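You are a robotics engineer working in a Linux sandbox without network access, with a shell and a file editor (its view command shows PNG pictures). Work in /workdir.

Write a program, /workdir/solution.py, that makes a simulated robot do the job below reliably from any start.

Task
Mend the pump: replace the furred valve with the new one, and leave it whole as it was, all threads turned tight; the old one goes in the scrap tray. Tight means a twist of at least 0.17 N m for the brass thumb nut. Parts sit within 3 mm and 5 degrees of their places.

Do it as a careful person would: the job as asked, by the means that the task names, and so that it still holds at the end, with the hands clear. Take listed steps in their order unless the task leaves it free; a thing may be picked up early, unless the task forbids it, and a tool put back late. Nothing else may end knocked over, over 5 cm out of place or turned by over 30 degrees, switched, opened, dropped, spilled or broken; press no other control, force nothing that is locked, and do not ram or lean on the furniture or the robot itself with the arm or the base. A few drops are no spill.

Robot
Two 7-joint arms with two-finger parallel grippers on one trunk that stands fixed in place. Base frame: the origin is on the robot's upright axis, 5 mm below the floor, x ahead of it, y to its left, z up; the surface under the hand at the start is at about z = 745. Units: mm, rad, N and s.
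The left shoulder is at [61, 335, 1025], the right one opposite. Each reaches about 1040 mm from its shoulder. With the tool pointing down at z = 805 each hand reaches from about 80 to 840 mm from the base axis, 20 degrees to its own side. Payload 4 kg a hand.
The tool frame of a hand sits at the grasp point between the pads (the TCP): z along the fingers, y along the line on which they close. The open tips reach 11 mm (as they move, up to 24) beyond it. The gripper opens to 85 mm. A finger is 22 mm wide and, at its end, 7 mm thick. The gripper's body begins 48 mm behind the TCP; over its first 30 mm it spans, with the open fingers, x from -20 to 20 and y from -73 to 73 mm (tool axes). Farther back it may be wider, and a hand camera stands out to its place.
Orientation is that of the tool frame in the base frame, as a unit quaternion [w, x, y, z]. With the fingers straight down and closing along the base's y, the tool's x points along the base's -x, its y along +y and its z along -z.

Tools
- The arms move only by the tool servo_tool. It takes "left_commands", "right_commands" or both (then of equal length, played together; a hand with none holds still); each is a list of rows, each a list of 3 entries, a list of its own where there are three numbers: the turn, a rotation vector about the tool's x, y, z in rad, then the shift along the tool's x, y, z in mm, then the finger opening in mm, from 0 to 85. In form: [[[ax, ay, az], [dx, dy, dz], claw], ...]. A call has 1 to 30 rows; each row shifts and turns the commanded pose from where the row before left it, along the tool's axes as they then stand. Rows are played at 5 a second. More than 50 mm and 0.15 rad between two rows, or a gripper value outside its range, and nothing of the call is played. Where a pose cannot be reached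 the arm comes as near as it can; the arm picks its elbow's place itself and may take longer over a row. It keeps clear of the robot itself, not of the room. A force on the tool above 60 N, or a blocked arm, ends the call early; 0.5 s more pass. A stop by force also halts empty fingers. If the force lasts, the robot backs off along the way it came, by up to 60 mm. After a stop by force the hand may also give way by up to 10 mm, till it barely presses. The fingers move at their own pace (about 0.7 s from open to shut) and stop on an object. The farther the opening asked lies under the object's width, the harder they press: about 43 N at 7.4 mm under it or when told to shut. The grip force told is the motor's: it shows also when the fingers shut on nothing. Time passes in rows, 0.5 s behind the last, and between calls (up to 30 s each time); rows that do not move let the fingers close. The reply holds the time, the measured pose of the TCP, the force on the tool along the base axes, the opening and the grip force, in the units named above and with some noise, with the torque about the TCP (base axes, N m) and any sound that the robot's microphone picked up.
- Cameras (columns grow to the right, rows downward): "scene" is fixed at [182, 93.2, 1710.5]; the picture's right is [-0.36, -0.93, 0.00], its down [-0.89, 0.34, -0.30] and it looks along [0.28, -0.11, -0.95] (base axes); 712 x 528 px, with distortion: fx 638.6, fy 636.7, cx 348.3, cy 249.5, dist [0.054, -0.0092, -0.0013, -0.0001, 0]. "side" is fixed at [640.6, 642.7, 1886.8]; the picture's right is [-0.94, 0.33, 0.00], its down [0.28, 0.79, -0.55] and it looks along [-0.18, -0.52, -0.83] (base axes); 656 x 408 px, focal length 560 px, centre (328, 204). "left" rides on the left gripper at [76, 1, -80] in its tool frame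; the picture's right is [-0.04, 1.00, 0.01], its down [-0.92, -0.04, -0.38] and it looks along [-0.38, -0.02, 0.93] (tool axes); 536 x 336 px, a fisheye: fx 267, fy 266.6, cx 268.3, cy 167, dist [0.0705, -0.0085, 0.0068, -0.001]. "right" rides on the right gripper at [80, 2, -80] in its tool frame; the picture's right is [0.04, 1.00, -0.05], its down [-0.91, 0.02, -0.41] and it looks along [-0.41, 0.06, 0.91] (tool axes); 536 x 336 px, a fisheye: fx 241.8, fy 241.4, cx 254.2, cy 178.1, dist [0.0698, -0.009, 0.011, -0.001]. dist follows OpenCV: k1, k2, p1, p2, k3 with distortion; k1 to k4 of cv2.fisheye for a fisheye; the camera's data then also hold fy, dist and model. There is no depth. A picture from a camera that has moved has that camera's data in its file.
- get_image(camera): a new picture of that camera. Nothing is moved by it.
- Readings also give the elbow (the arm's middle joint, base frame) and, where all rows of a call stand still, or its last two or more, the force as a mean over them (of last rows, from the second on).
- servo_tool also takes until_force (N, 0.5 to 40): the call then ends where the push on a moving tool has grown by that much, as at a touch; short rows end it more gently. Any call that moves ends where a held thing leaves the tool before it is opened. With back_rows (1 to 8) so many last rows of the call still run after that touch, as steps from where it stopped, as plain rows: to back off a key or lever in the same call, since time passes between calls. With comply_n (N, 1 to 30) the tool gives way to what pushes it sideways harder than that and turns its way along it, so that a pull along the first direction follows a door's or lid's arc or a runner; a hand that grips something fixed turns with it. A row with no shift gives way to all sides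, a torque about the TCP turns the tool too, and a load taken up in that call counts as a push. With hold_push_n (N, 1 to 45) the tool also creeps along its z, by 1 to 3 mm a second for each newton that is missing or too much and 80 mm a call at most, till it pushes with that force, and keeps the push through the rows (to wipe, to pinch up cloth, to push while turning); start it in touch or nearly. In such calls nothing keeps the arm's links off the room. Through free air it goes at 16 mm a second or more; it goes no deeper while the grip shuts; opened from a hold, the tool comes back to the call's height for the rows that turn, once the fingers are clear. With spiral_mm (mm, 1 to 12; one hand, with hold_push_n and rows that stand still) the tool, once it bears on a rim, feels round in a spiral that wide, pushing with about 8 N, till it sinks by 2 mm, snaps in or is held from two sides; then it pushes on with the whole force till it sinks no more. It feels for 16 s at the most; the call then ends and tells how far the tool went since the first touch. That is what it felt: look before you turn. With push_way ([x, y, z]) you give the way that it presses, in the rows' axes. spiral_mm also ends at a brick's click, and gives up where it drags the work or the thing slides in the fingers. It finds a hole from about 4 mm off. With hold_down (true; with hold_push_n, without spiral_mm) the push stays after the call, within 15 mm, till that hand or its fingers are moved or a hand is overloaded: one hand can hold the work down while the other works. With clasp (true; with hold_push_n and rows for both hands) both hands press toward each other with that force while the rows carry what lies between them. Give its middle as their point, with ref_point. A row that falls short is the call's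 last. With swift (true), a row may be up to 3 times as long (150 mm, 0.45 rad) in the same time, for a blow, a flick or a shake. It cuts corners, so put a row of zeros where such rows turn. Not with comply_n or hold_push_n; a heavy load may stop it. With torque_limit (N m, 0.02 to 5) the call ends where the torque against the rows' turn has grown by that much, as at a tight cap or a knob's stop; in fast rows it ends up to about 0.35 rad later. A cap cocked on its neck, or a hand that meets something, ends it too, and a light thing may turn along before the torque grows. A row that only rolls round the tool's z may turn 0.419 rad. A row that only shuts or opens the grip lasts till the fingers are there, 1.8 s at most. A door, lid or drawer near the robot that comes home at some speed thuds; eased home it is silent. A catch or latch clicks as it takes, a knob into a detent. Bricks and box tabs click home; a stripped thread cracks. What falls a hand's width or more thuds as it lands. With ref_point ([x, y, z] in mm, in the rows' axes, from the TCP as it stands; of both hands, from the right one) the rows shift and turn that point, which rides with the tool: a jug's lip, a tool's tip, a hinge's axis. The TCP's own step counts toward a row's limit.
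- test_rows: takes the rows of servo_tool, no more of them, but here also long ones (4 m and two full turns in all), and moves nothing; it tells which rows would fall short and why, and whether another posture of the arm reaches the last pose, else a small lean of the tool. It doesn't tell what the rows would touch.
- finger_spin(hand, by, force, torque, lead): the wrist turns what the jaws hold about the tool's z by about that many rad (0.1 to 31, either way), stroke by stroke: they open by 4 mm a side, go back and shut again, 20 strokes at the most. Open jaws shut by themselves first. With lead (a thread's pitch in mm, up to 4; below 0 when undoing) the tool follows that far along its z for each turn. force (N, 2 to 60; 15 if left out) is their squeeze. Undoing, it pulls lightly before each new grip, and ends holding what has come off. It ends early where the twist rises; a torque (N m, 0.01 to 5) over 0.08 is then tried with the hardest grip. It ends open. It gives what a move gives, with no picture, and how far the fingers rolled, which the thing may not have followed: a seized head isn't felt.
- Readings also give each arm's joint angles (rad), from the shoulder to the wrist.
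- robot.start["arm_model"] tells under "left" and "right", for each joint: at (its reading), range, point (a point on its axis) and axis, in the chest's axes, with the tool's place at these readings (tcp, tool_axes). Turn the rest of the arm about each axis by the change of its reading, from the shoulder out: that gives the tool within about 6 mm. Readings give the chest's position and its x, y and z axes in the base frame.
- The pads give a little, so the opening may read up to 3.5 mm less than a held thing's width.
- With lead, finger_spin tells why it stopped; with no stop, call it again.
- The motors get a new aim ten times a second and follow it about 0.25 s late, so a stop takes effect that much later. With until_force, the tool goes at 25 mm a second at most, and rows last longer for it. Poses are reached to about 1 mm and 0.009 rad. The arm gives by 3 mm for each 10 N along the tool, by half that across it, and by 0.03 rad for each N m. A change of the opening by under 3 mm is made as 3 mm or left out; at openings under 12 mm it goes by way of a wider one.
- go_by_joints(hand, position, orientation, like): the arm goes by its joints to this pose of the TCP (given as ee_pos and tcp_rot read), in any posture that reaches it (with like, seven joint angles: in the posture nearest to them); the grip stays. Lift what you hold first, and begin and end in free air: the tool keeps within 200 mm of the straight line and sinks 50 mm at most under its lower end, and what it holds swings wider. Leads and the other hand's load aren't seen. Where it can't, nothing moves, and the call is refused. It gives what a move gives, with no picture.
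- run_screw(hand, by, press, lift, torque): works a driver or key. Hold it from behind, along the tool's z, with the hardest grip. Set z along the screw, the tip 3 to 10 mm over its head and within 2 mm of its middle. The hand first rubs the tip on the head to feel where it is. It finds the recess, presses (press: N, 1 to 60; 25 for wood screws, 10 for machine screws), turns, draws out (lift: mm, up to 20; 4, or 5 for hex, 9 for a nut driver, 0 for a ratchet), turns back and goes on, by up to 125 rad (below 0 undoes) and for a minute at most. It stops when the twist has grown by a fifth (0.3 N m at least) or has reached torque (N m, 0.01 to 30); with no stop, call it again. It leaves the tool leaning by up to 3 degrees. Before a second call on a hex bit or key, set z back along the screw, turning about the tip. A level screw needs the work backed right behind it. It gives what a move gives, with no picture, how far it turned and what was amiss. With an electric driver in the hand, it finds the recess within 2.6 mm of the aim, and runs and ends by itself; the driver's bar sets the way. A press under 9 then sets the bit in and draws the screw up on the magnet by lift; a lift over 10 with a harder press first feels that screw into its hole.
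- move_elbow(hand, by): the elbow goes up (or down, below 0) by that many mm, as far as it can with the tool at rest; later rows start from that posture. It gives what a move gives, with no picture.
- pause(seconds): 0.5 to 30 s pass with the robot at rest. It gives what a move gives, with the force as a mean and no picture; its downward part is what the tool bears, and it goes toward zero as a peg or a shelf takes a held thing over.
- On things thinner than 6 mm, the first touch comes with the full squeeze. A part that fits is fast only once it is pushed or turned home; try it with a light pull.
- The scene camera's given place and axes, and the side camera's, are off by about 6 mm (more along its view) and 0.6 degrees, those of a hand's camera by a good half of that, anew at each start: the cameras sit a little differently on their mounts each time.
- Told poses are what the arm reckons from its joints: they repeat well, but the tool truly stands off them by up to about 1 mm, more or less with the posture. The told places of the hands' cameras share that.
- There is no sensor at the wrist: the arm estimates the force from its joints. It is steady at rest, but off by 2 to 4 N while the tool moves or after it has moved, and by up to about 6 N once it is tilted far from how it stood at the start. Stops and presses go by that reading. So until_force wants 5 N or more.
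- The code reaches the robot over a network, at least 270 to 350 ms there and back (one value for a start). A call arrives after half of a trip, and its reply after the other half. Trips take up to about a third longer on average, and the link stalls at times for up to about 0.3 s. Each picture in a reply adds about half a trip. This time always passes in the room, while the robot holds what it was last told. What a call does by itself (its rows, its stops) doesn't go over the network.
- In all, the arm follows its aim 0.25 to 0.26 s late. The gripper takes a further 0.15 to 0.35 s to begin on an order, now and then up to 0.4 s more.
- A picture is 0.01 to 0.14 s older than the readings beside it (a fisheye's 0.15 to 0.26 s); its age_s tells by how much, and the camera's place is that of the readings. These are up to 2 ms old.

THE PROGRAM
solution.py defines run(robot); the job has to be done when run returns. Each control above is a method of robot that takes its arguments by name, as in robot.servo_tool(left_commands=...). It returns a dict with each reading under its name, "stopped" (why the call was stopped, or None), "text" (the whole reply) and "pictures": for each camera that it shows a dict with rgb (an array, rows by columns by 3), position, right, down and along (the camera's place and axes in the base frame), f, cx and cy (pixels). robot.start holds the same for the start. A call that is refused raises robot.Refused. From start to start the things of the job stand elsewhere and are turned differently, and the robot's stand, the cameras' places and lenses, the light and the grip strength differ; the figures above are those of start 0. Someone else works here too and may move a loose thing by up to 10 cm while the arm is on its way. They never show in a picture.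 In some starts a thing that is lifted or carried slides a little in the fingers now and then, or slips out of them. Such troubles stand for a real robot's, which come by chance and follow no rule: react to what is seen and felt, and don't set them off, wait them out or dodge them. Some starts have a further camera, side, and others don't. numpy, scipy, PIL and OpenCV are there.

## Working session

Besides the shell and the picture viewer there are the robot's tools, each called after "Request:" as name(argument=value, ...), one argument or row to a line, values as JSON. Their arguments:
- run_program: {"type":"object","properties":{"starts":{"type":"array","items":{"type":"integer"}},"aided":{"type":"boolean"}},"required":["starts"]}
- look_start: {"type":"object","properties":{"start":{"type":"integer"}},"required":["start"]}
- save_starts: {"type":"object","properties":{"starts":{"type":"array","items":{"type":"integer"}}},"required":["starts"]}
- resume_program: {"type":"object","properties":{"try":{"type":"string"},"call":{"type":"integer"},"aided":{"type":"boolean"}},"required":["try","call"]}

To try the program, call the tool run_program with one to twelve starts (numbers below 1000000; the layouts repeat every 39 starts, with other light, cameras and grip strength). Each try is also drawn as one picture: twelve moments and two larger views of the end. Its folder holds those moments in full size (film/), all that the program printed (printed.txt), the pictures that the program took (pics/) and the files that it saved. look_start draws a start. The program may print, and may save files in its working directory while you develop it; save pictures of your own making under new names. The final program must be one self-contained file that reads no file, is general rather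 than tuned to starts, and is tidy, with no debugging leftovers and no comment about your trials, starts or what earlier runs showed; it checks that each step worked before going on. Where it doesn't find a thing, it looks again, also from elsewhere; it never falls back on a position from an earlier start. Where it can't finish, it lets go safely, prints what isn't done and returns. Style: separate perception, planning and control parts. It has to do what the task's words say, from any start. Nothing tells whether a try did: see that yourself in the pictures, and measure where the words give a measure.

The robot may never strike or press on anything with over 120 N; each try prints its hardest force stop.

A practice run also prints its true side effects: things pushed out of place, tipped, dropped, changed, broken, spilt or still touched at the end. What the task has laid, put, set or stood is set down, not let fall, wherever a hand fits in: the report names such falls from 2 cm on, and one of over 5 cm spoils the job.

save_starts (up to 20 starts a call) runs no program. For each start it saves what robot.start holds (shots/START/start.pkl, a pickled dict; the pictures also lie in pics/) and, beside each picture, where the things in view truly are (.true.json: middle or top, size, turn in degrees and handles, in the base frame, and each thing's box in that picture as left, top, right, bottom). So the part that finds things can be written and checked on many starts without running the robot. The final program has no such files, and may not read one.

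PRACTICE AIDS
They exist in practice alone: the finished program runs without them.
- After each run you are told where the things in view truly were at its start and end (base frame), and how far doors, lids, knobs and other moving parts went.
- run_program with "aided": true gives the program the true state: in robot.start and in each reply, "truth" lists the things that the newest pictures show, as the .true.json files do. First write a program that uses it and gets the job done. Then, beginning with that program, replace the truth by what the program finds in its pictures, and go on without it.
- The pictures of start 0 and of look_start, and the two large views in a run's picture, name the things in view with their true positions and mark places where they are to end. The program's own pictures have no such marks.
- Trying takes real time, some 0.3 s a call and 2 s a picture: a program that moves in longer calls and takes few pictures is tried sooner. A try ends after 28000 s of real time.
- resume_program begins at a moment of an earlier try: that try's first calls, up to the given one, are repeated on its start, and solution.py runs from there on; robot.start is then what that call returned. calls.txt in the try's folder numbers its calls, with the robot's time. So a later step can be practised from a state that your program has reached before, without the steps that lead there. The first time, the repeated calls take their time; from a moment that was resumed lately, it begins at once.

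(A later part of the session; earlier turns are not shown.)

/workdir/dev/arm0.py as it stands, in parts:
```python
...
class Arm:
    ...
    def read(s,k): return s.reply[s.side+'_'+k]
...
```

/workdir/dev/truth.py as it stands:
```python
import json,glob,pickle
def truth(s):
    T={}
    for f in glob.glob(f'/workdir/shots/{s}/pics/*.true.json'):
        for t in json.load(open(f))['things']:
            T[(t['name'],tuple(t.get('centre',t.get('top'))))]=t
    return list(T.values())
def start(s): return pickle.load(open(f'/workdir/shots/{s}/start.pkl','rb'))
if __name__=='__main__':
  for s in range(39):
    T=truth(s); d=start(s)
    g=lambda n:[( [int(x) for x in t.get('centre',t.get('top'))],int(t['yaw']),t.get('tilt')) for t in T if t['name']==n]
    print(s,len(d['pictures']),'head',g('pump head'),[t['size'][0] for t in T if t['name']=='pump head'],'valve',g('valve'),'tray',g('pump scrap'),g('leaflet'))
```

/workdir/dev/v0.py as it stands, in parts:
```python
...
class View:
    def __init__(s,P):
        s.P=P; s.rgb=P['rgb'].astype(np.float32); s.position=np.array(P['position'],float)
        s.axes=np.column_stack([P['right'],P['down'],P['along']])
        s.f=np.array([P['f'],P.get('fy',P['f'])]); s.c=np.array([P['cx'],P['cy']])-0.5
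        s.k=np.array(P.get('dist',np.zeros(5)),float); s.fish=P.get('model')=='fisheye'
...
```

View /workdir/dev/m0.png

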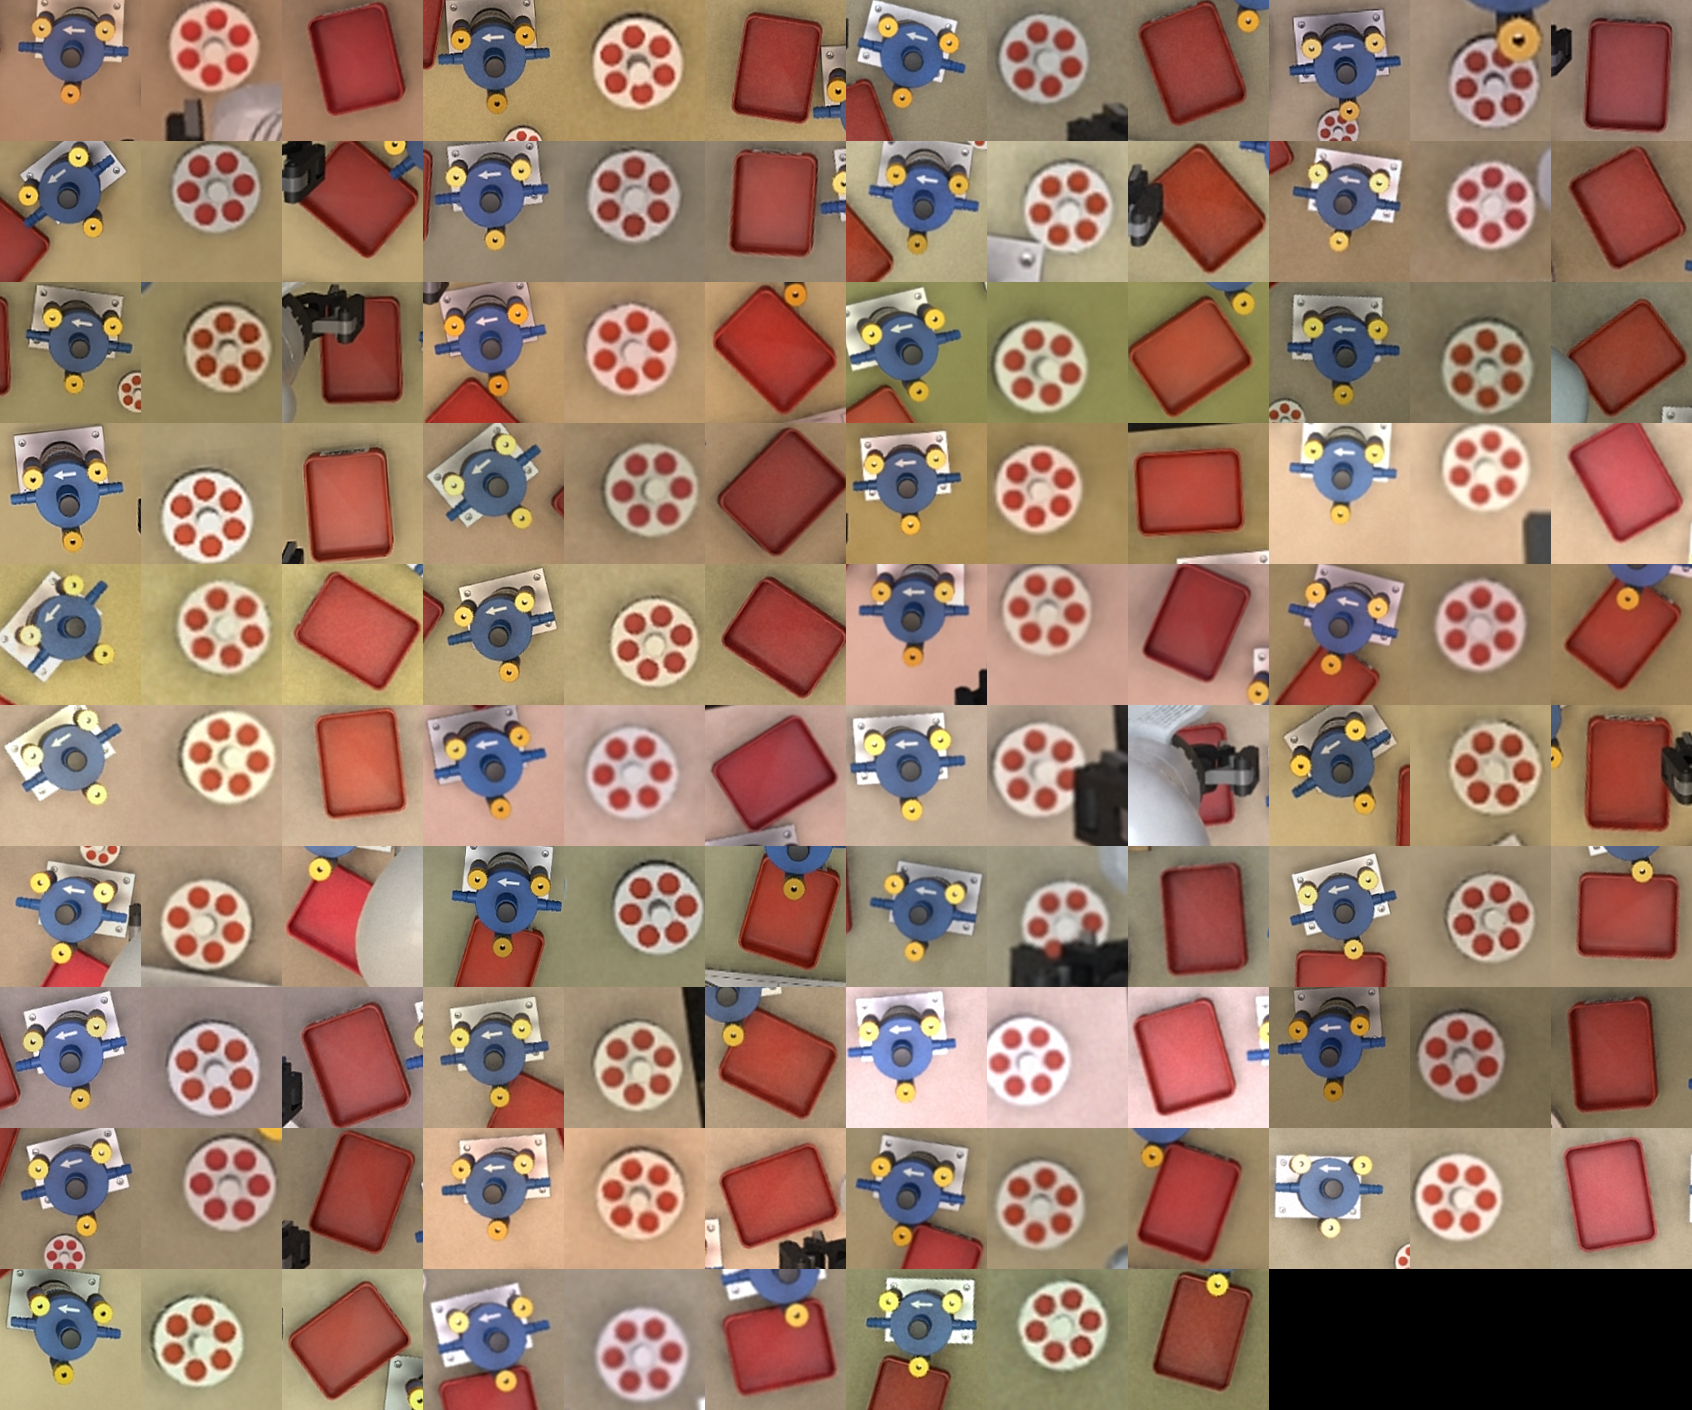

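View /workdir/dev/m1.png

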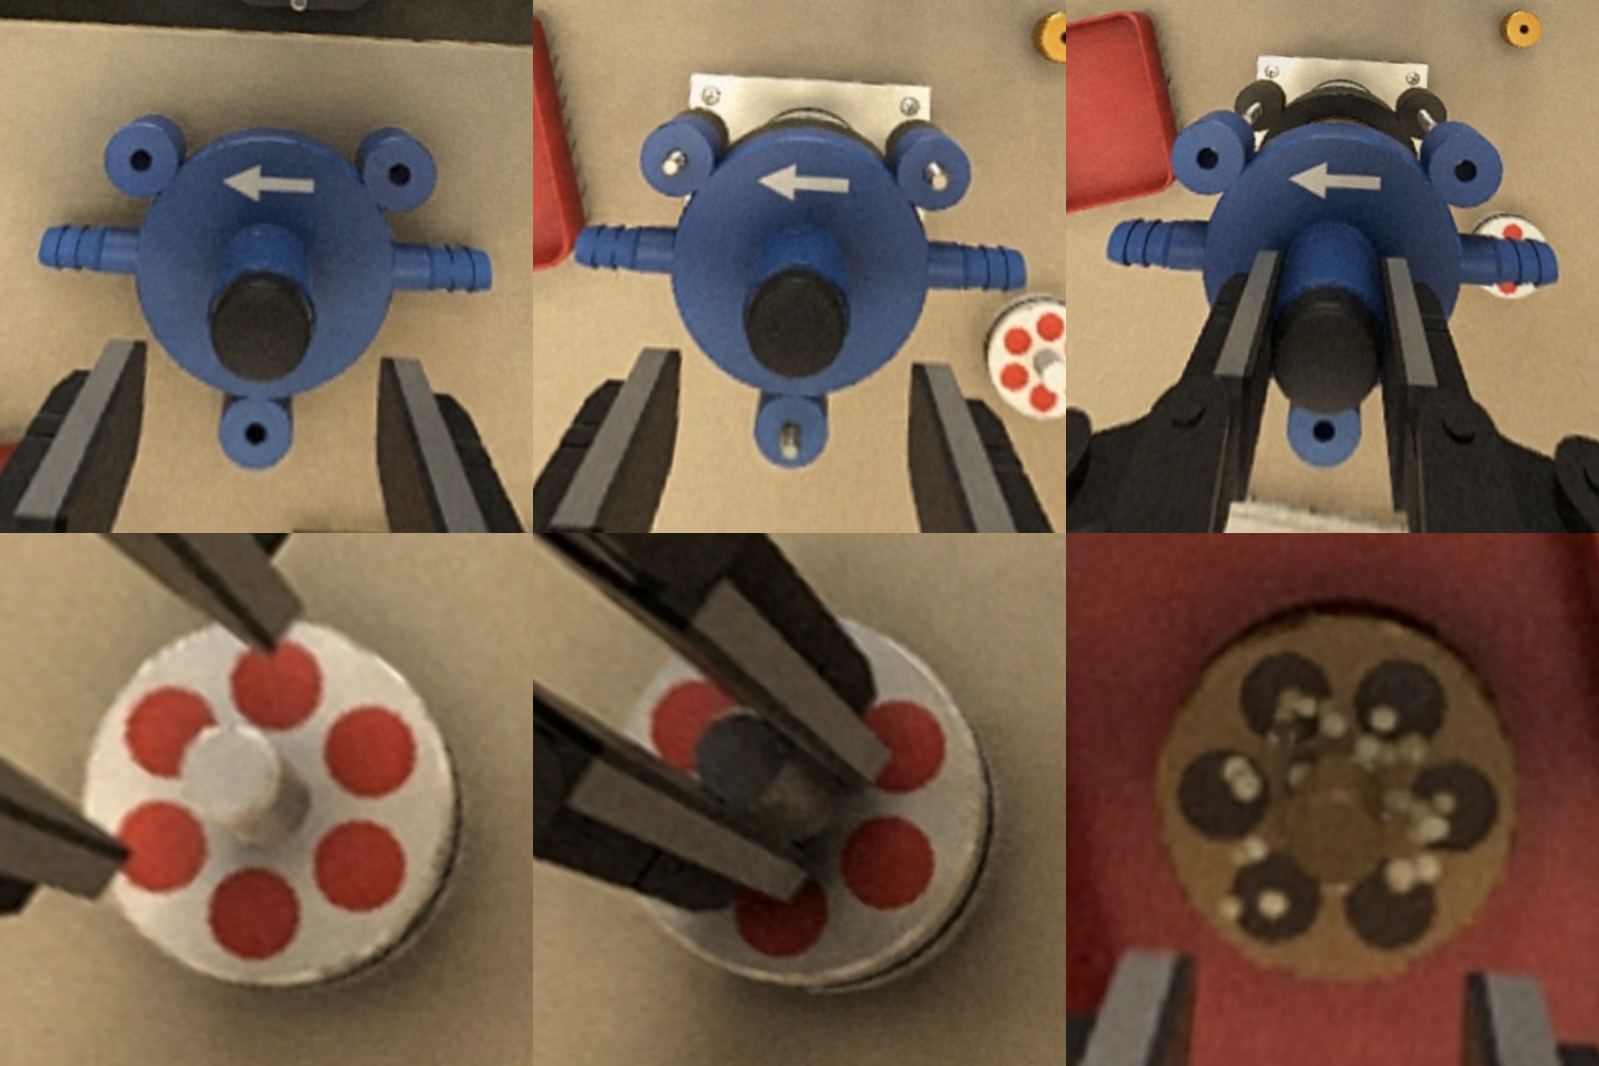

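```bash
cd /workdir && grep -h -E "^(turn|final|slip|t[0-9])" runs/012_start0/printed.txt | cut -c1-170 | head -14; grep -h -i "Tz" runs/008_start0/printed.txt | cut -c1-170 | tail -22; cd dev; python3 -c "
from truth import *
import numpy as np
o=[]
for s in range(39):
    T=truth(s); g=lambda n:[t for t in T if t['name']==n]
    N=np.array([t['centre'] for t in g('brass thumb nut')])[:3]; A=np.c_[2*N[:,:2],np.ones(3)]; ax=np.linalg.solve(A,(N[:,:2]**2).sum(1))[:2]
    v=np.array(g('valve')[0]['centre'][:2]); t=np.array(g('pump scrap')[0]['top'][:2])
    L=min(g('leaflet'),key=lambda l:np.linalg.norm(l['centre'][:2]-ax)); a=np.radians(L['yaw']+90); u=np.array([np.cos(a),np.sin(a)])
    f=lambda p:int((L['centre'][:2]-p)@u-L['size'][1]/2)
    o.append((s,int(np.linalg.norm(v-ax)),int(np.linalg.norm(t-ax)),f(ax),f(v),f(t)))
print(o)"
```

```text
turn t 549.7 tip [492.8   14.03 857.7 ] yaw -16.4 F [-0.6 -0.8 -1. ] Tz 0.1 w 23.6 gf 43.0 
turn t 566.8 tip [492.81  13.96 857.5 ] yaw -16.8 F [-2.1 -2.7 -0.6] Tz -0.08 w 24.0 gf 42.7 
turn t 581.6 tip [493.01  13.86 856.7 ] yaw -16.9 F [-3.3 -0.6 -0.7] Tz -0.12 w 24.0 gf 42.3 
turn t 594.1 tip [492.91  13.86 856.1 ] yaw -16.7 F [-1.4  1.2  0.5] Tz 0.01 w 23.2 gf 42.9 
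turn t 607.0 tip [492.97  13.9  855.2 ] yaw -16.7 F [-0.6 -0.4 -1. ] Tz 0.13 w 24.0 gf 42.3 
turn t 620.0 tip [493.26  13.95 854.9 ] yaw -17.1 F [-1.7 -2.   1.1] Tz 0.06 w 24.0 gf 43.5 
turn t 635.8 tip [492.69  14.09 853.  ] yaw -16.9 F [-1.9 -4.5 -1.5] Tz 0.14 w 23.6 gf 42.6 
turn t 647.5 tip [493.14  13.83 852.4 ] yaw 64.2 F [0.9 0.3 0.2] Tz -0.02 w 23.6 gf 42.7 ['stopped in row 18 (left hand): the torque grew by the amount asked; th']
final t 655.0 tip [492.94  13.94 852.4 ] yaw 155.5 F [ 0.  -1.1 -0.1] Tz 0.05 w 23.6 gf 42.8 ['stopped in row 7 (left hand): the torque grew by the amount asked; the']
turn t 675.5 tip [416.89  55.45 857.8 ] yaw -18.2 F [-2.8 -1.9 -2.4] Tz -0.02 w 23.2 gf 42.5 
turn t 690.2 tip [416.94  55.64 857.4 ] yaw -18.2 F [ 0.9 -1.2 -2.6] Tz 0.0 w 24.0 gf 43.1 
turn t 717.8 tip [412.54 -20.06 858.  ] yaw -25.3 F [ 1.6 -2.7 -3.4] Tz 0.1 w 23.6 gf 42.6 
turn t 732.8 tip [412.94 -20.36 857.8 ] yaw -25.7 F [-0.2 -3.2 -0.6] Tz 0.1 w 24.0 gf 43.4 
at t 60.2 p [492.8  14.5 876.6] yaw -179.7 F [-0.3, -0.3, -1.8] Tz 0.04 w 32.0 gf 0.1
undo t 77.0 p [493.2  12.9 876.6] yaw -94.3 F [1.0, 0.3, -1.2] Tz 0.06 w 23.2 gf 42.6
tight .15 t 80.0 p [493.   13.7 876.5] yaw -170.2 F [0.1, -0.7, -1.3] Tz -0.24 w 23.6 gf 42.6
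open t 81.9 p [492.8  13.6 876.5] yaw -169.4 F [-0.3, -0.9, -1.2] Tz 0.04 w 32.4 gf 0.0
undo t 86.2 p [492.7  13.2 876.4] yaw -93.8 F [2.0, -2.6, -0.5] Tz 0.1 w 23.2 gf 42.8
tight .25 t 90.6 p [493.1  14.  876.1] yaw -172.1 F [1.2, -0.6, -0.6] Tz -0.19 w 23.2 gf 42.5
open t 92.5 p [493.1  14.  876.2] yaw -171.9 F [0.7, 0.1, -0.5] Tz -0.01 w 32.4 gf 0.1
undo t 96.6 p [493.   13.9 876.4] yaw -93.8 F [-0.4, 0.5, -0.3] Tz 0.04 w 23.2 gf 43.0
tight soft t 101.1 p [492.9  14.2 876.3] yaw 122.8 F [-2.2, -0.9, -1.7] Tz 0.1 w 24.0 gf 19.0
open t 103.0 p [492.9  14.2 876.3] yaw 122.9 F [-0.7, -0.5, -2.0] Tz 0.05 w 32.4 gf 0.1
spin .25 t 117.8 p [492.1  14.2 876.8] yaw 153.8 F [0.2, 0.3, -0.2] Tz 0.11 w 36.4 gf 0.0
tight .35 t 124.8 p [492.5  14.1 876.4] yaw 151.8 F [1.2, -0.4, -1.3] Tz -0.11 w 23.6 gf 42.4
open t 126.8 p [492.4  14.1 876.4] yaw 151.6 F [1.3, -0.5, -1.4] Tz 0.05 w 32.4 gf 0.0
tight hard t 130.9 p [493.1  13.5 877.3] yaw 94.5 F [-1.6, -0.3, 0.4] Tz 0.19 w 23.2 gf 42.2
open t 132.9 p [493.5  13.7 876.4] yaw 94.3 F [0.4, -0.2, -0.6] Tz 0.03 w 32.4 gf 0.1
undo t 138.6 p [493.1  13.1 876.7] yaw -94.2 F [1.4, -1.7, -0.1] Tz 0.08 w 23.6 gf 43.0Traceback (most recent call last):
  File "<string>", line 9, in <module>
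    L=min(g('leaflet'),key=lambda l:np.linalg.norm(l['centre'][:2]-ax)); a=np.radians(L['yaw']+90); u=np.array([np.cos(a),np.sin(a)])
ValueError: min() iterable argument is empty
```

```bash
cd /workdir/dev; python3 -c "
from truth import *
import numpy as np
o=[]
for s in range(39):
    T=truth(s); g=lambda n:[t for t in T if t['name']==n]
    N=np.array([t['centre'] for t in g('brass thumb nut')])[:3]; A=np.c_[2*N[:,:2],np.ones(3)]; ax=np.linalg.solve(A,(N[:,:2]**2).sum(1))[:2]
    v=np.array(g('valve')[0]['centre'][:2]); t=np.array(g('pump scrap')[0]['top'][:2])
    if not g('leaflet'): continue
    L=min(g('leaflet'),key=lambda l:np.linalg.norm(l['centre'][:2]-ax)); a=np.radians(L['yaw']+90); u=np.array([np.cos(a),np.sin(a)])
    f=lambda p:int((L['centre'][:2]-p)@u-L['size'][1]/2)
    o.append((s,int(np.linalg.norm(v-ax)),int(np.linalg.norm(t-ax)),f(ax),f(v),f(t)))
print(o)"; grep -v "^ *\[" ../runs/008_start0/printed.txt | tail -3 | cut -c1-200; python3 - <<'EOF'
import cv2,numpy as np
a=[cv2.imread(f'/workdir/shots/{s}/pics/000_side.png') for s in (3,25)]
import glob
f=sorted(glob.glob('/workdir/runs/013_start3/film/*')); print(f)
b=[cv2.resize(cv2.imread(x),(656,408)) for x in f[-4:-2]]
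cv2.imwrite('m0.png',np.vstack([np.hstack([cv2.resize(x,(656,408)) for x in a]),np.hstack(b)]))
EOF
```

```text
[(11, 139, 146, 269, 150, 378), (14, 135, 127, 185, 277, 307), (25, 142, 122, 210, 167, 88), (28, 184, 144, 187, 83, 167), (34, 167, 135, 223, 307, 93), (35, 160, 153, 214, 104, 223), (38, 127, 132, 275, 390, 145)]
open t 132.9 p [493.5  13.7 876.4] yaw 94.3 F [0.4, -0.2, -0.6] Tz 0.03 w 32.4 gf 0.1
undo t 138.6 p [493.1  13.1 876.7] yaw -94.2 F [1.4, -1.7, -0.1] Tz 0.08 w 23.6 gf 43.0
   NUT [([493.0, 14.0, 858.0], -21.0)] 107
['/workdir/runs/013_start3/film/00_0s.png', '/workdir/runs/013_start3/film/01_6s.png', '/workdir/runs/013_start3/film/02_19s.png', '/workdir/runs/013_start3/film/03_24s.png', '/workdir/runs/013_start3/film/04_31s.png', '/workdir/runs/013_start3/film/05_31s.png', '/workdir/runs/013_start3/film/06_46s.png', '/workdir/runs/013_start3/film/07_52s.png', '/workdir/runs/013_start3/film/08_58s.png', '/workdir/runs/013_start3/film/09_65s.png', '/workdir/runs/013_start3/film/10_76s.png', '/workdir/runs/013_start3/film/11_79s.png']
```

View /workdir/dev/m0.png

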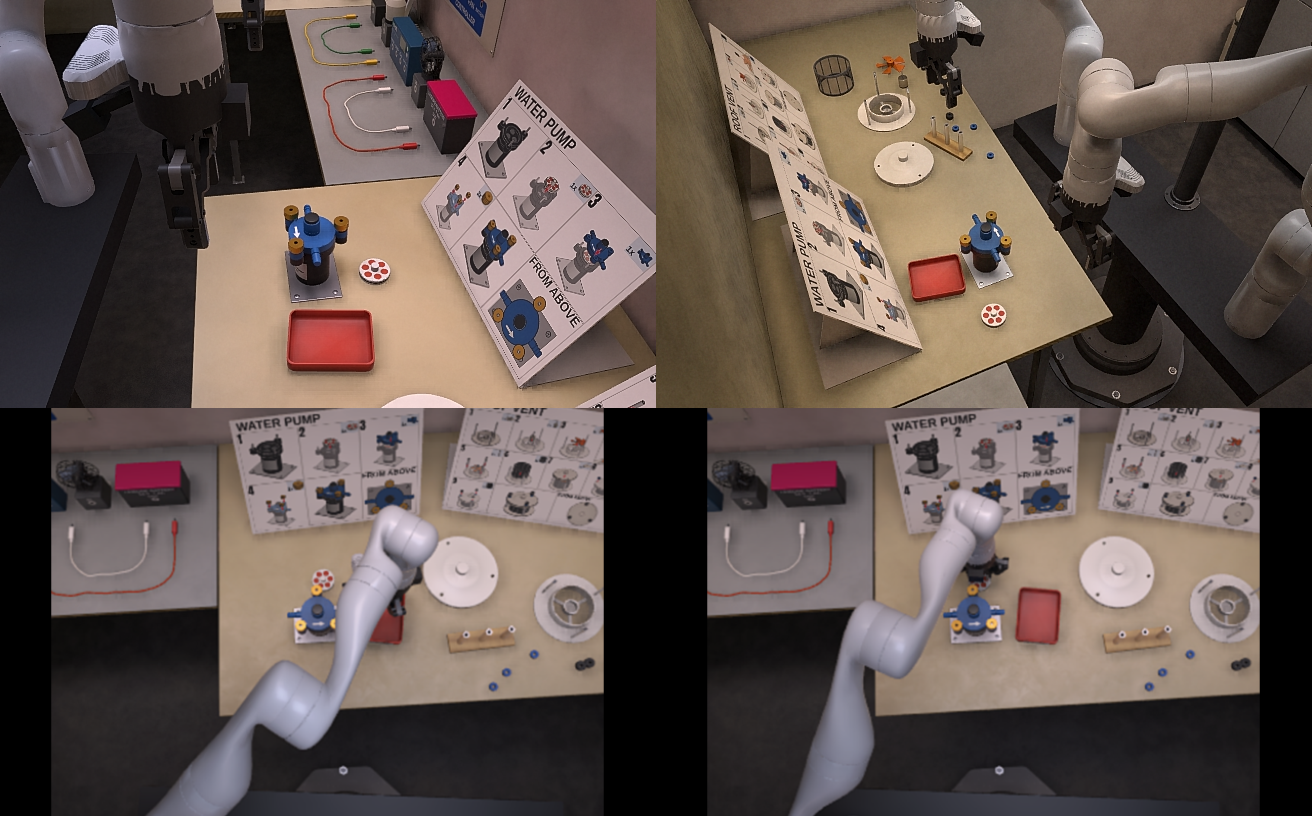

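```bash
cd /workdir && grep -rhoE "stopped in row[^']*" runs/*/printed.txt | sed -E 's/[0-9]+/N/g' | sort | uniq -c | sort -rn | head -8
cat > src/a_head.py <<'EOF'
"""Mend the pump: swap its furred valve for the new one and close it up again.

Lengths are in mm, angles in rad, places in the robot's base frame. A hand's
"tip" is the point midway between its finger ends. Its yaw is 0 when it points
down with its camera on the side of the robot.
"""
import math
from dataclasses import dataclass, replace
from typing import Callable, Optional

import cv2
import numpy as np
from scipy import ndimage
from scipy.optimize import least_squares
from scipy.spatial.transform import Rotation

UP = np.array([0.0, 0.0, 1.0])
TAU = 2 * math.pi


class Trouble(Exception):
    """A step did not work out."""


class Dropped(Trouble):
    """The part in the hand is gone."""


def rotation(vector):
    return Rotation.from_rotvec(vector).as_matrix()


def wrap(angle, period=TAU):
    return (angle + period / 2) % period - period / 2


def heading(angle):
    """Level unit vector, or one for each angle."""
    return np.stack([np.cos(angle), np.sin(angle), np.zeros_like(angle)], -1)


def around(count):
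    return np.arange(count) * TAU / count


def bearing(vector):
    return math.atan2(vector[1], vector[0])


def apart(a, b):
    """Distance as seen from above."""
    return np.linalg.norm(np.asarray(a)[..., :2] - np.asarray(b)[..., :2], axis=-1)


def at_height(point, z):
    return np.array([point[0], point[1], z], float)


# ---------------------------------------------------------------------------
# The things of the job, at their nominal size
# ---------------------------------------------------------------------------

ROUGH_BENCH = np.array([550.0, 0.0, 745.0])     # where the search begins

# Heights over the bench in the assembled pump.
SEAT_HEIGHT = 86.0
BODY_HEIGHT = 92.0
PLATE_HEIGHT = 105.3
STUD_HEIGHT = 114.0
KNOB_HEIGHT = 136.2

BODY_RADIUS = 38.5
LUG_RADIUS = 12.0
BARB_REACH = 68.0
LUGS = 48.3 * heading(np.radians([0.0, 128.0, -128.0]))
THREAD_LENGTH = 6.8
THREAD_PITCH = 1.0

TRAY_SIZE = (99.0, 124.0)
TRAY_HEIGHT = 24.0
TRAY_FLOOR = 4.0


def brass_tone(rgb):
    return np.minimum(rgb[..., 0], 1.3 * rgb[..., 1]) - rgb[..., 2]


def blue_tone(rgb):
    return np.maximum(rgb[..., 2] - rgb[..., 0], 0)


def white_tone(rgb):
    """High on white, low on red, whatever the shade."""
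    return 100 * np.minimum((rgb[..., 1] + 5) / (rgb[..., 0] + 5), 1)


@dataclass(frozen=True)
class Shape:
    """A loose part. It is known by round marks (holes or dots) on a level face."""
    name: str
    tone: Callable          # high on the face, low in a mark
    marks: np.ndarray       # their places, from the part's axis
    mark_radius: float
    rings: tuple            # the face shows at these distances from a mark
    face: float             # height of the face over the part's foot
    height: float
    radius: float
    grip_width: float
    grip_height: float      # of the finger tips over the foot
    symmetry: float         # it looks the same when turned by this

    def scaled(self, scale):
        lengths = ('marks', 'mark_radius', 'face', 'height', 'radius', 'grip_width', 'grip_height')
        return replace(self, rings=tuple(scale * ring for ring in self.rings),
                       **{name: scale * getattr(self, name) for name in lengths})

    def marks_at(self, foot, yaw):
        return foot + self.face * UP + self.marks @ rotation(yaw * UP).T


NUT = Shape('thumb nut', brass_tone, np.zeros((1, 3)), mark_radius=2.8, rings=(6.0, 8.5),
            face=14.3, height=14.3, radius=12.0, grip_width=23.4, grip_height=2.0,
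            symmetry=TAU / 12)
HEAD = Shape('pump head', blue_tone, LUGS, mark_radius=3.3, rings=(7.0,),
             face=13.3, height=44.2, radius=BARB_REACH, grip_width=26.8, grip_height=19.0,
             symmetry=TAU)
NEW_VALVE = Shape('new valve', white_tone, 17.3 * heading(around(6) + TAU / 12), mark_radius=6.7,
                  rings=(8.6,), face=11.5, height=23.2, radius=27.0, grip_width=13.5,
                  grip_height=13.7, symmetry=TAU / 6)
OLD_VALVE = replace(NEW_VALVE, name='furred valve', tone=brass_tone, grip_height=14.2)


EOF
cat > src/b_perception.py <<'EOF'
# ---------------------------------------------------------------------------
# Perception
# ---------------------------------------------------------------------------

class View:
    """A picture with its camera. `mount` corrects the camera's told place and axes."""

    def __init__(self, picture, mount=(0.0,) * 6, fingers=None):
        self.rgb = picture['rgb'].astype(np.float32)
        self.told_position = np.array(picture['position'], float)
        self.told_axes = np.column_stack([picture[k] for k in ('right', 'down', 'along')])
        self.focal = np.array([picture['f'], picture.get('fy', picture['f'])])
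        self.centre = np.array([picture['cx'], picture['cy']]) - 0.5
        self.dist = np.array(picture.get('dist', np.zeros(5)), float)
        self.fisheye = picture.get('model') == 'fisheye'
        self.fingers = fingers      # tip, axes and opening of the hand that bears the camera
        self.remount(mount)

    def remount(self, mount):
        self.position = self.told_position + self.told_axes @ mount[:3]
        self.axes = self.told_axes @ rotation(mount[3:])

    def project(self, points):
        x, y, z = np.moveaxis((points - self.position) @ self.axes, -1, 0)
        k = self.dist
        if self.fisheye:
            r = np.hypot(x, y) + 1e-9
            angle = np.arctan2(r, np.maximum(z, 0))
            gain = angle * np.polyval([*k[::-1], 1], angle ** 2) / r
            u, v = x * gain, y * gain
        else:
            x, y = x / np.maximum(z, 1), y / np.maximum(z, 1)
            x, y = np.clip(x, -2, 2), np.clip(y, -2, 2)
            r2 = np.minimum(x * x + y * y, 1.0)
            gain = np.polyval([k[4], k[1], k[0], 1], r2)
            u = x * gain + 2 * k[2] * x * y + k[3] * (r2 + 2 * x * x)
            v = y * gain + 2 * k[3] * x * y + k[2] * (r2 + 2 * y * y)
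        return np.stack([u, v], -1) * self.focal + self.centre

    def sees(self, points):
        """Whether the points lie in the picture and not behind the camera's own fingers."""
        pixels = self.project(points)
        seen = np.all((pixels > 1) & (pixels < np.array(self.rgb.shape[1::-1]) - 2), -1)
        if self.fingers:
            tip, axes, opening = self.fingers
            eye, rays = (self.position - tip) @ axes, (points - self.position) @ axes
            for side in (12.0, 0.0, -12.0):
                share = (side - eye[0]) / np.minimum(rays[..., 0], -1e-6)
                out = abs(eye[1] + share * rays[..., 1]) - opening / 2
                back = -(eye[2] + share * rays[..., 2])
                seen &= ~((share < 1) & (back > -1) & (out > -1) & (out < 14 + 1.2 * back))
        return seen

    def slide(self, point, z):
        """The point that is seen in the same direction, at another height."""
        ray = point - self.position
        return self.position + ray * (z - self.position[2]) / ray[..., 2:]


class Grid:
    """Square cells on a level plane."""

    def __init__(self, centre, half, cell):
        self.cell = cell
        steps = np.arange(-int(half / cell), int(half / cell) + 1) * cell
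        x, y = np.meshgrid(steps, steps, indexing='ij')
        self.points = centre + np.stack([x, y, np.zeros_like(x)], -1)

    def blur(self, layer, sigma):
        return cv2.GaussianBlur(np.float32(layer), (0, 0), sigma / self.cell)

    def shifted(self, layer, offset):
        """For each cell, the layer's value at that offset from it."""
        move = np.float32([[1, 0, -offset[1] / self.cell], [0, 1, -offset[0] / self.cell]])
        return cv2.warpAffine(np.float32(layer), move, layer.shape[1::-1])

    def gather(self, layer, offsets):
        return np.array([self.shifted(layer, offset) for offset in offsets])

    def value(self, layer, points):
        index = (np.atleast_2d(points) - self.points[0, 0])[:, :2] / self.cell
        return ndimage.map_coordinates(np.float32(layer), index.T, order=1, mode='nearest')

    def peaks(self, score, least, spacing):
        """Indices of the local maxima, best first."""
        size = 2 * int(spacing / self.cell) + 1
        top = (score >= least) & (score == ndimage.maximum_filter(score, size))
        return sorted(map(tuple, np.argwhere(top)), key=lambda index: -score[index])


class Plan(Grid):
    """A picture redrawn on a level plane, as if seen from straight above."""

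    def __init__(self, view, centre, half, cell):
        super().__init__(centre, half, cell)
        pixels = np.float32(view.project(self.points))
        self.rgb = np.maximum(cv2.remap(view.rgb, pixels, None, cv2.INTER_CUBIC), 0)
        self.seen = view.sees(self.points)

    def excess(self, more, less):
        """By what share one colour channel exceeds another."""
        a, b = self.rgb[..., 'rgb'.index(more)], self.rgb[..., 'rgb'.index(less)]
        return (a - b) / (a + b + 20)


@dataclass
class Sighting:
    score: float
    foot: np.ndarray
    yaw: float


def best_turns(plan, score_at, yaws, least, spacing, height):
    """Sightings where score_at(yaw), a layer, is best over place and yaw."""
    best = np.full(plan.seen.shape, -np.inf, np.float32)
    best_yaw = np.zeros_like(best)
    for yaw in yaws:
        score = score_at(yaw)
        best_yaw[score > best] = yaw
        best = np.maximum(best, score)
    return [Sighting(float(best[i]), plan.points[i] - height * UP, float(best_yaw[i]))
            for i in plan.peaks(best, least, spacing)]


def mark_score(plan, shape):
    """Near 1 where a cell is the middle of one of the shape's marks."""
    tone = plan.blur(shape.tone(plan.rgb), 0.7)
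    face = plan.gather(tone, np.vstack([ring * heading(around(12)) for ring in shape.rings]))
    low = np.sort(face, 0)[1]
    score = (low - plan.blur(tone, 0.3 * shape.mark_radius)) / (abs(face.mean(0)) + 15)
    return np.clip(np.minimum(score, low / 25), 0, 1) * plan.seen


def find_pump(view, centre, half):
    """Sightings of the closed pump: a blue plate with two barbs and three brass nuts."""
    plate = Plan(view, centre + PLATE_HEIGHT * UP, half, 2.0)
    tops = Plan(view, centre + (PLATE_HEIGHT + NUT.face) * UP, half, 2.0)
    blue = plate.blur(np.clip((plate.excess('b', 'r') - 0.04) / 0.1, 0, 1), 2.5)
    disc = plate.gather(blue, 0.8 * BODY_RADIUS * heading(around(16))).mean(0)
    brass = tops.blur(np.clip(brass_tone(tops.rgb) / 60, 0, 1), 4.0)
    holes = tops.blur(ndimage.maximum_filter(mark_score(tops, NUT), 3), 2.0)
    nut = brass * (0.5 + np.minimum(2 * holes, 0.5))

    def score_at(yaw):
        barbs = plate.gather(blue, 0.8 * BARB_REACH * heading(yaw + np.radians([90, -90])))
        gaps = plate.gather(blue, 0.8 * BARB_REACH * heading(yaw + np.radians([45, -45, 180])))
        nuts = tops.gather(nut, LUGS @ rotation(yaw * UP).T)
        return disc * barbs.mean(0) * (1 - gaps.mean(0)) * nuts.mean(0)

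    return best_turns(plate, score_at, around(72), 0.35, 40, PLATE_HEIGHT)


def find_parts(view, shape, centre, half):
    """Sightings of a loose part that stands upright at the height of `centre`."""
    plan = Plan(view, centre + shape.face * UP, half + shape.radius, 1.0)
    marks = mark_score(plan, shape)
    if len(shape.marks) == 1:
        return best_turns(plan, lambda yaw: marks, [0.0], 0.25, 10, shape.face)
    marks = plan.blur(ndimage.maximum_filter(marks, 3), 1.0)
    yaws = np.arange(0, shape.symmetry, 1.5 / np.linalg.norm(shape.marks[0]))

    def score_at(yaw):
        scores = plan.gather(marks, shape.marks @ rotation(yaw * UP).T)
        return (scores.sum(0) - scores.max(0)) / (len(scores) - 1)

    return best_turns(plan, score_at, yaws, 0.1, shape.radius, shape.face)


def centre_mark(view, shape, guess, slack):
    """The exact middle of the mark within `slack` of the guess, or None."""
    plan = Plan(view, guess, slack + 1.3 * max(shape.rings), 0.4)
    score = mark_score(plan, shape) * (apart(plan.points, guess) <= slack)
    peaks = plan.peaks(score, 0.15, slack)
    if not peaks:
        return None
    tone, middle = shape.tone(plan.rgb), plan.points[peaks[0]]
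    for _ in range(3):
        distance = apart(plan.points, middle)
        face = np.percentile(tone[abs(distance - shape.rings[0]) < 0.5], 25)
        core = np.median(tone[distance < 0.6 * shape.mark_radius])
        depth = (face - tone) / max(face - core, 1)
        weight = np.clip(2 * depth - 0.5, 0, 1) * (distance < shape.rings[0]) + 1e-9
        middle = np.tensordot(weight, plan.points) / weight.sum()
    spread = np.cov(plan.points[..., :2].reshape(-1, 2).T, aweights=weight.ravel())
    short, long = 2 * np.sqrt(np.linalg.eigvalsh(spread))
    whole = long - short < 0.9 and abs(short - shape.mark_radius) < 1.3
    return middle if whole else None


def find_tray(view, centre, half):
    """Sightings of the red scrap tray; the yaw is that of its long side."""
    plan = Plan(view, centre + 0.8 * TRAY_HEIGHT * UP, half + TRAY_SIZE[1], 3.0)
    red = plan.excess('r', 'g') - 0.5 * abs(plan.excess('g', 'b'))
    red = np.clip((red - 0.1) / 0.08, 0, 1) * plan.seen
    offsets = Grid(np.zeros(3), 0.8 * TRAY_SIZE[1], plan.cell).points

    def score_at(yaw):
        out = np.max(abs(offsets @ rotation(yaw * UP))[..., :2] - np.flip(TRAY_SIZE) / 2, -1)
        inside, border = (out > -20) & (out < 0), (out > 0) & (out < 14)
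        kernel = inside / inside.sum() - border / border.sum()
        return cv2.filter2D(np.float32(red), -1, np.float32(kernel))

    return best_turns(plan, score_at, around(36) / 2, 0.6, 60, 0.8 * TRAY_HEIGHT)


def miss(view, direction, point):
    """By how much a ray, given in the camera's axes, passes the point."""
    return np.cross(view.axes @ direction, point - view.position)


def direction_to(view, point):
    ray = (point - view.position) @ view.axes
    return ray / np.linalg.norm(ray)


def calibrate(rays, guess, heights):
    """Solve for a hand camera's mount and for points that it saw from several poses.

    rays: (view, index of the point, direction); heights: {index: z} as felt by touch.
    Returns the mount, the points and by how much each ray misses.
    """
    mount_spread = np.array([3.5] * 3 + [0.007] * 3)
    ray_spread, guess_spread, touch_spread = 0.3, 30.0, 0.2

    def misses(x):
        for view in {ray[0] for ray in rays}:
            view.remount(x[:6] * mount_spread)
        points = guess + x[6:].reshape(-1, 3)
        return np.array([miss(view, direction, points[i]) for view, i, direction in rays])

    def residuals(x):
        off = misses(x) / ray_spread
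        off /= (1 + (off ** 2).sum(1, keepdims=True) / 4) ** 0.25
        felt = [(guess[i, 2] + x[8 + 3 * i] - z) / touch_spread for i, z in heights.items()]
        return np.concatenate([off.ravel(), x[:6], x[6:] / guess_spread, felt])

    x = least_squares(residuals, np.zeros(6 + guess.size)).x
    return x[:6] * mount_spread, guess + x[6:].reshape(-1, 3), np.linalg.norm(misses(x), axis=1)


EOF
cat > dev/lib.py <<'EOF'
import glob,pickle,sys,time
for f in sorted(glob.glob('/workdir/src/[a-d]_*.py')): exec(compile(open(f).read(),f,'exec'))
np.set_printoptions(precision=2, suppress=True, linewidth=200)
from truth import truth,start
S=[13,20,36,19,28,7,8,21,3,6,24,30]
def load(s,side): return pickle.load(open(f'/workdir/runs/013_start{s}/{side}_pics.pkl','rb'))
def things(T,n): return [t for t in (T['truth'] if isinstance(T,dict) else T) if t['name']==n]
def circ(N):
    N=np.array(N); return np.linalg.solve(np.c_[2*N[:,:2],np.ones(3)],(N[:,:2]**2).sum(1))[:2]
def save(name,ims,cols):
    ims=[np.clip(i if i.ndim==3 else np.dstack([i*255.]*3),0,255).astype(np.uint8) for i in ims]
    while len(ims)%cols: ims.append(ims[0]*0)
    cv2.imwrite(name,np.vstack([np.hstack(ims[i:i+cols]) for i in range(0,len(ims),cols)])[...,::-1])
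def V(P,mount=np.zeros(6)): return View(P,mount,(P['tip'],P['R'],P['w']) if P.get('model')=='fisheye' and 'w' in P else None)
EOF
cat > dev/t3.py <<'EOF'
from lib import *
t0=time.time()
for s in list(range(39))+[39,52,59,75,91,98,114,1000,2001]:
    T=truth(s); d=start(s)
    ax=circ([t['centre'] for t in things(T,'brass thumb nut')][:3]); psi=np.radians(things(T,'pump head')[0]['yaw']+90)
    tr=things(T,'pump scrap')[0]['top']
    o=f'{s:4d} '; o2=''
    for cam in ('scene','side','left','right'):
        v=View(d['pictures'][cam])
        c=find_pump(v,ROUGH_BENCH,450)
        good=[x for x in c if apart(x.foot,ax)<40]; bad=[x for x in c if apart(x.foot,ax)>=40]
        o+='| %s %s'%('%.2f %2.0f %3.0f'%(good[0].score,apart(good[0].foot,ax),np.degrees(wrap(good[0].yaw-psi))) if good else ' '*11,'F%.2f'%bad[0].score if bad else '')
        c=find_tray(v,ROUGH_BENCH,400)
        good=[x for x in c if apart(x.foot,tr)<40]; bad=[x for x in c if apart(x.foot,tr)>=40]
        o2+='| %s %s'%('%.2f %2.0f'%(good[0].score,apart(good[0].foot,tr)) if good else ' '*7,'F%.2f'%bad[0].score if bad else '')
    print(o,' T',o2)
print(time.time()-t0)
EOF
cd dev && python3 t3.py
```

```text
     29 stopped in row N (left hand): the force on the tool changed by as much
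     12 stopped in row N (right hand): the force on the tool changed by as muc
     12 stopped in row N (left hand): the force on the tool changed by as muc
      8 stopped in row N (left hand): the force on the tool changed by as much as was asked; the commanded pose now lies on the row
      3 stopped in row N (left hand): the torque grew by the amount asked; the commanded pose is now the measured one
      2 stopped in row N (left hand): the held thing left the tool; the commanded pose is now the measured one
      1 stopped in row N (left hand): the torque grew by the amount asked; the
      1 stopped in row N (left hand): the torque grew by the amount asked; th
   0 | 0.72 15   3 | 0.68  6  -2 | 0.68  1  -2 | 0.71  5  -2   T | 0.91 15 | 0.82  7 | 0.86  2 F0.70| 0.91  2 F0.71
   1 | 0.77  8   2 | 0.43  6   2 | 0.80  4   2 | 0.77  6  -3   T | 0.88  5 | 0.72  7 | 0.69  9 | 0.80  7 F0.82
   2 | 0.91 10  -1 | 0.65  6  -1 | 0.80  4  -1 | 0.74  6  -1   T | 0.90 12 | 0.70 13 | 0.69  3 F0.60| 0.88  5 
   3 | 0.86  9  -0 | 0.68 10  -0 | 0.71  4  -0 | 0.68  8  -0   T | 0.84 10 F0.61| 0.72 10 | 0.68  2 F0.70| 0.88  5 
   4 | 0.79 17   2 | 0.72  4   2 | 0.66  6   2 | 0.64  6  -3   T | 0.79 22 | 0.87  4 | 0.68  7 | 0.89 10 
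   5 | 0.90 12  -1 |             F0.46| 0.84  9  -1 | 0.81  8  -1   T | 0.93 11 |         F0.74| 0.74 12 | 0.86  4 F0.70
   6 | 0.86  9  -1 | 0.67  3  -1 | 0.82  6  -1 | 0.81  6  -1   T | 0.82 10 | 0.71  6 | 0.82 10 | 0.83  4 
   7 | 0.69 10  -2 | 0.63 26  -2 | 0.43  6  -2 | 0.47 11  -2   T | 0.88 12 | 0.85 13 F0.69| 0.75  4 | 0.90  2 
   8 | 0.63 10  -2 | 0.60  9  -2 | 0.43  5  -2 | 0.63  4  -2   T | 0.75  9 | 0.79  3 F0.63| 0.70 11 | 0.86  3 
   9 | 0.85  3  -1 | 0.60 14  -1 | 0.79  9  -1 | 0.70  4  -1   T | 0.85  1 | 0.78 18 |         | 0.77  5 
  10 | 0.86 12   1 | 0.78  5   1 | 0.42 12   1 | 0.67 12   1   T | 0.90 15 | 0.90  6 | 0.67 21 | 0.78 18 F0.62
  11 | 0.87 11   1 | 0.54 13   1 |             | 0.62 14   1   T | 0.87 10 | 0.84 10 F0.65|         F0.69| 0.90 11 F0.68
  12 | 0.83 10  -2 F0.37| 0.68 14  -2 | 0.67  6  -2 | 0.45  9  -2   T | 0.94 14 | 0.62 12 | 0.85  2 | 0.82  2 
  13 | 0.80  7   1 | 0.70  7   1 |             |               T | 0.83  9 | 0.83  7 | 0.83  9 F0.61| 0.75 22 
  14 | 0.79 11  -0 | 0.50 15  -0 | 0.69  8  -0 | 0.78  2  -0   T | 0.91 10 | 0.82 11 | 0.85  3 | 0.90  1 
  15 | 0.60 22  -2 | 0.45 26  -2 | 0.64  8   3 | 0.68  6  -2   T | 0.88 20 | 0.63 27 | 0.90  6 F0.77| 0.84  5 F0.69
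  16 | 0.73  6   0 | 0.69 15   0 | 0.53 12   0 |               T | 0.89  6 | 0.91 15 |         | 0.77 20 
  17 | 0.77 11   1 | 0.63  9   1 |             | 0.67  5   1   T | 0.90 13 | 0.78 14 | 0.72  8 F0.64| 0.88  1 
  18 | 0.78 22   0 | 0.65  3   0 | 0.74  7   0 | 0.75 10   0   T | 0.89 19 | 0.70  6 | 0.91  9 F0.70| 0.87  5 F0.68
  19 | 0.84  8  -1 | 0.65  8  -1 | 0.86  2  -1 | 0.71  7  -1   T | 0.77  9 | 0.80 12 F0.63| 0.67  4 F0.74| 0.86  8 
  20 | 0.39 15   2 |             |             |               T | 0.93 18 | 0.63  5 | 0.62 21 | 0.82  6 
  21 | 0.88  7  -1 | 0.69 11  -1 | 0.70  2  -1 | 0.68 13  -1   T | 0.91  4 | 0.88  6 | 0.86  3 | 0.89 11 
  22 | 0.87  8   2 | 0.63 10   2 | 0.58  5   2 | 0.64  2   2   T |         | 0.82  7 | 0.82  4 F0.66| 0.92  2 
  23 | 0.75  8   2 | 0.64  2   2 | 0.81  6   2 | 0.66  3   2   T | 0.81  8 | 0.69  7 | 0.83  7 | 0.69  2 
  24 | 0.87  2  -1 | 0.68 14   4 | 0.74  3  -1 | 0.79  5  -1   T |         | 0.74 29 | 0.77  6 | 0.78  7 
  25 | 0.83 19   1 | 0.71  9   1 | 0.67 13   1 | 0.76 13   1   T | 0.78 23 | 0.79 13 | 0.77 17 | 0.80 16 
  26 | 0.73  7  -1 | 0.61 16  -1 | 0.64 12  -1 | 0.55  3  -1   T | 0.89 12 | 0.91 10 | 0.81 11 | 0.82  6 
  27 | 0.85  6   1 | 0.59 13   1 | 0.63  6   1 | 0.48  9   1   T | 0.88  9 |         |         | 0.83  7 F0.61
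  28 | 0.88  6   2 | 0.63 13   2 | 0.75  2   2 | 0.74 10   2   T | 0.84 10 |         | 0.70  1 | 0.85  7 
  29 | 0.74  4   2 | 0.63 24   2 | 0.48 22   2 | 0.55 11  -3   T | 0.86  4 | 0.78 20 | 0.83 20 | 0.73  9 F0.66
  30 | 0.82 16  -0 | 0.61  3  -0 | 0.79  5  -0 | 0.54  8  -0   T | 0.91 17 | 0.81  4 | 0.78  5 | 0.91  8 
  31 | 0.78 12   1 | 0.47 25   1 | 0.60 15   1 | 0.69  8   1   T | 0.90 10 | 0.95 19 | 0.79 17 | 0.87  9 F0.64
  32 | 0.91 14   1 | 0.61  5   1 | 0.73  6   1 | 0.78  3   1   T | 0.86 13 |         | 0.66  8 | 0.88  1 
  33 | 0.79  6  -0 | 0.63  9  -0 | 0.40  6  -0 | 0.76  4  -0   T | 0.92  4 | 0.88  7 | 0.83  1 F0.66| 0.87  8 
  34 | 0.81  8  -1 | 0.61 24  -1 | 0.76  4  -1 | 0.67 10  -1   T | 0.87  9 | 0.69 32 | 0.84  2 | 0.87  6 F0.70
  35 | 0.55 13   0 | 0.42 33  -5 | 0.57 15   0 | 0.48 19   0   T | 0.90 13 | 0.69  6 | 0.87 15 | 0.69  5 
  36 | 0.83  7   2 | 0.73  7   2 |             |               T | 0.89  4 | 0.82  9 | 0.83  1 | 0.91  9 
  37 | 0.78 10   2 | 0.69 12   2 | 0.66 10  -3 | 0.68  5   2   T | 0.86 10 F0.64| 0.84  9 | 0.68  5 | 0.65  5 
  38 | 0.83 12   2 | 0.63 12   2 | 0.59  2   2 | 0.74  6   2   T | 0.81 11 | 0.69 14 | 0.67  3 F0.68| 0.90  4 F0.69
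  39 | 0.89  2   3 | 0.68  7  -2 | 0.78  4  -2 | 0.76  5   3   T | 0.86  6 | 0.72  7 | 0.80  4 F0.61| 0.87  4 F0.64
  52 | 0.87 11   1 | 0.78 12   1 |             |               T | 0.87 12 | 0.73 12 | 0.70  5 |         
  59 | 0.87  3   2 | 0.66  6   2 |             |               T | 0.91  4 | 0.77  6 | 0.73 20 | 0.86 18 
  75 | 0.75  8  -3 | 0.72 10   2 |             |               T | 0.88 10 | 0.73 11 | 0.80  2 | 0.90  4 
  91 | 0.40 10   1 | 0.65  8   1 |             | 0.58  2   1   T | 0.90  8 |         | 0.73  2 | 0.67 23 
  98 | 0.81 10   2 | 0.66  3   2 | 0.41  7   2 |               T | 0.85 11 | 0.85  3 |         | 0.84  8 
 114 | 0.75 18   2 | 0.67  1   2 |             |               T | 0.87 16 | 0.89  4 | 0.81  1 | 0.86  5 
1000 | 0.84 19   1 | 0.51 17   1 | 0.71 11   1 | 0.81 10   1   T | 0.81 18 | 0.77 17 | 0.76 13 | 0.73 13 
2001 | 0.82 22  -2 F0.36| 0.66 11  -2 | 0.52  1  -2 | 0.66  1  -2   T | 0.75 26 | 0.61 11 | 0.87  2 | 0.91  4 
121.79683947563171
```

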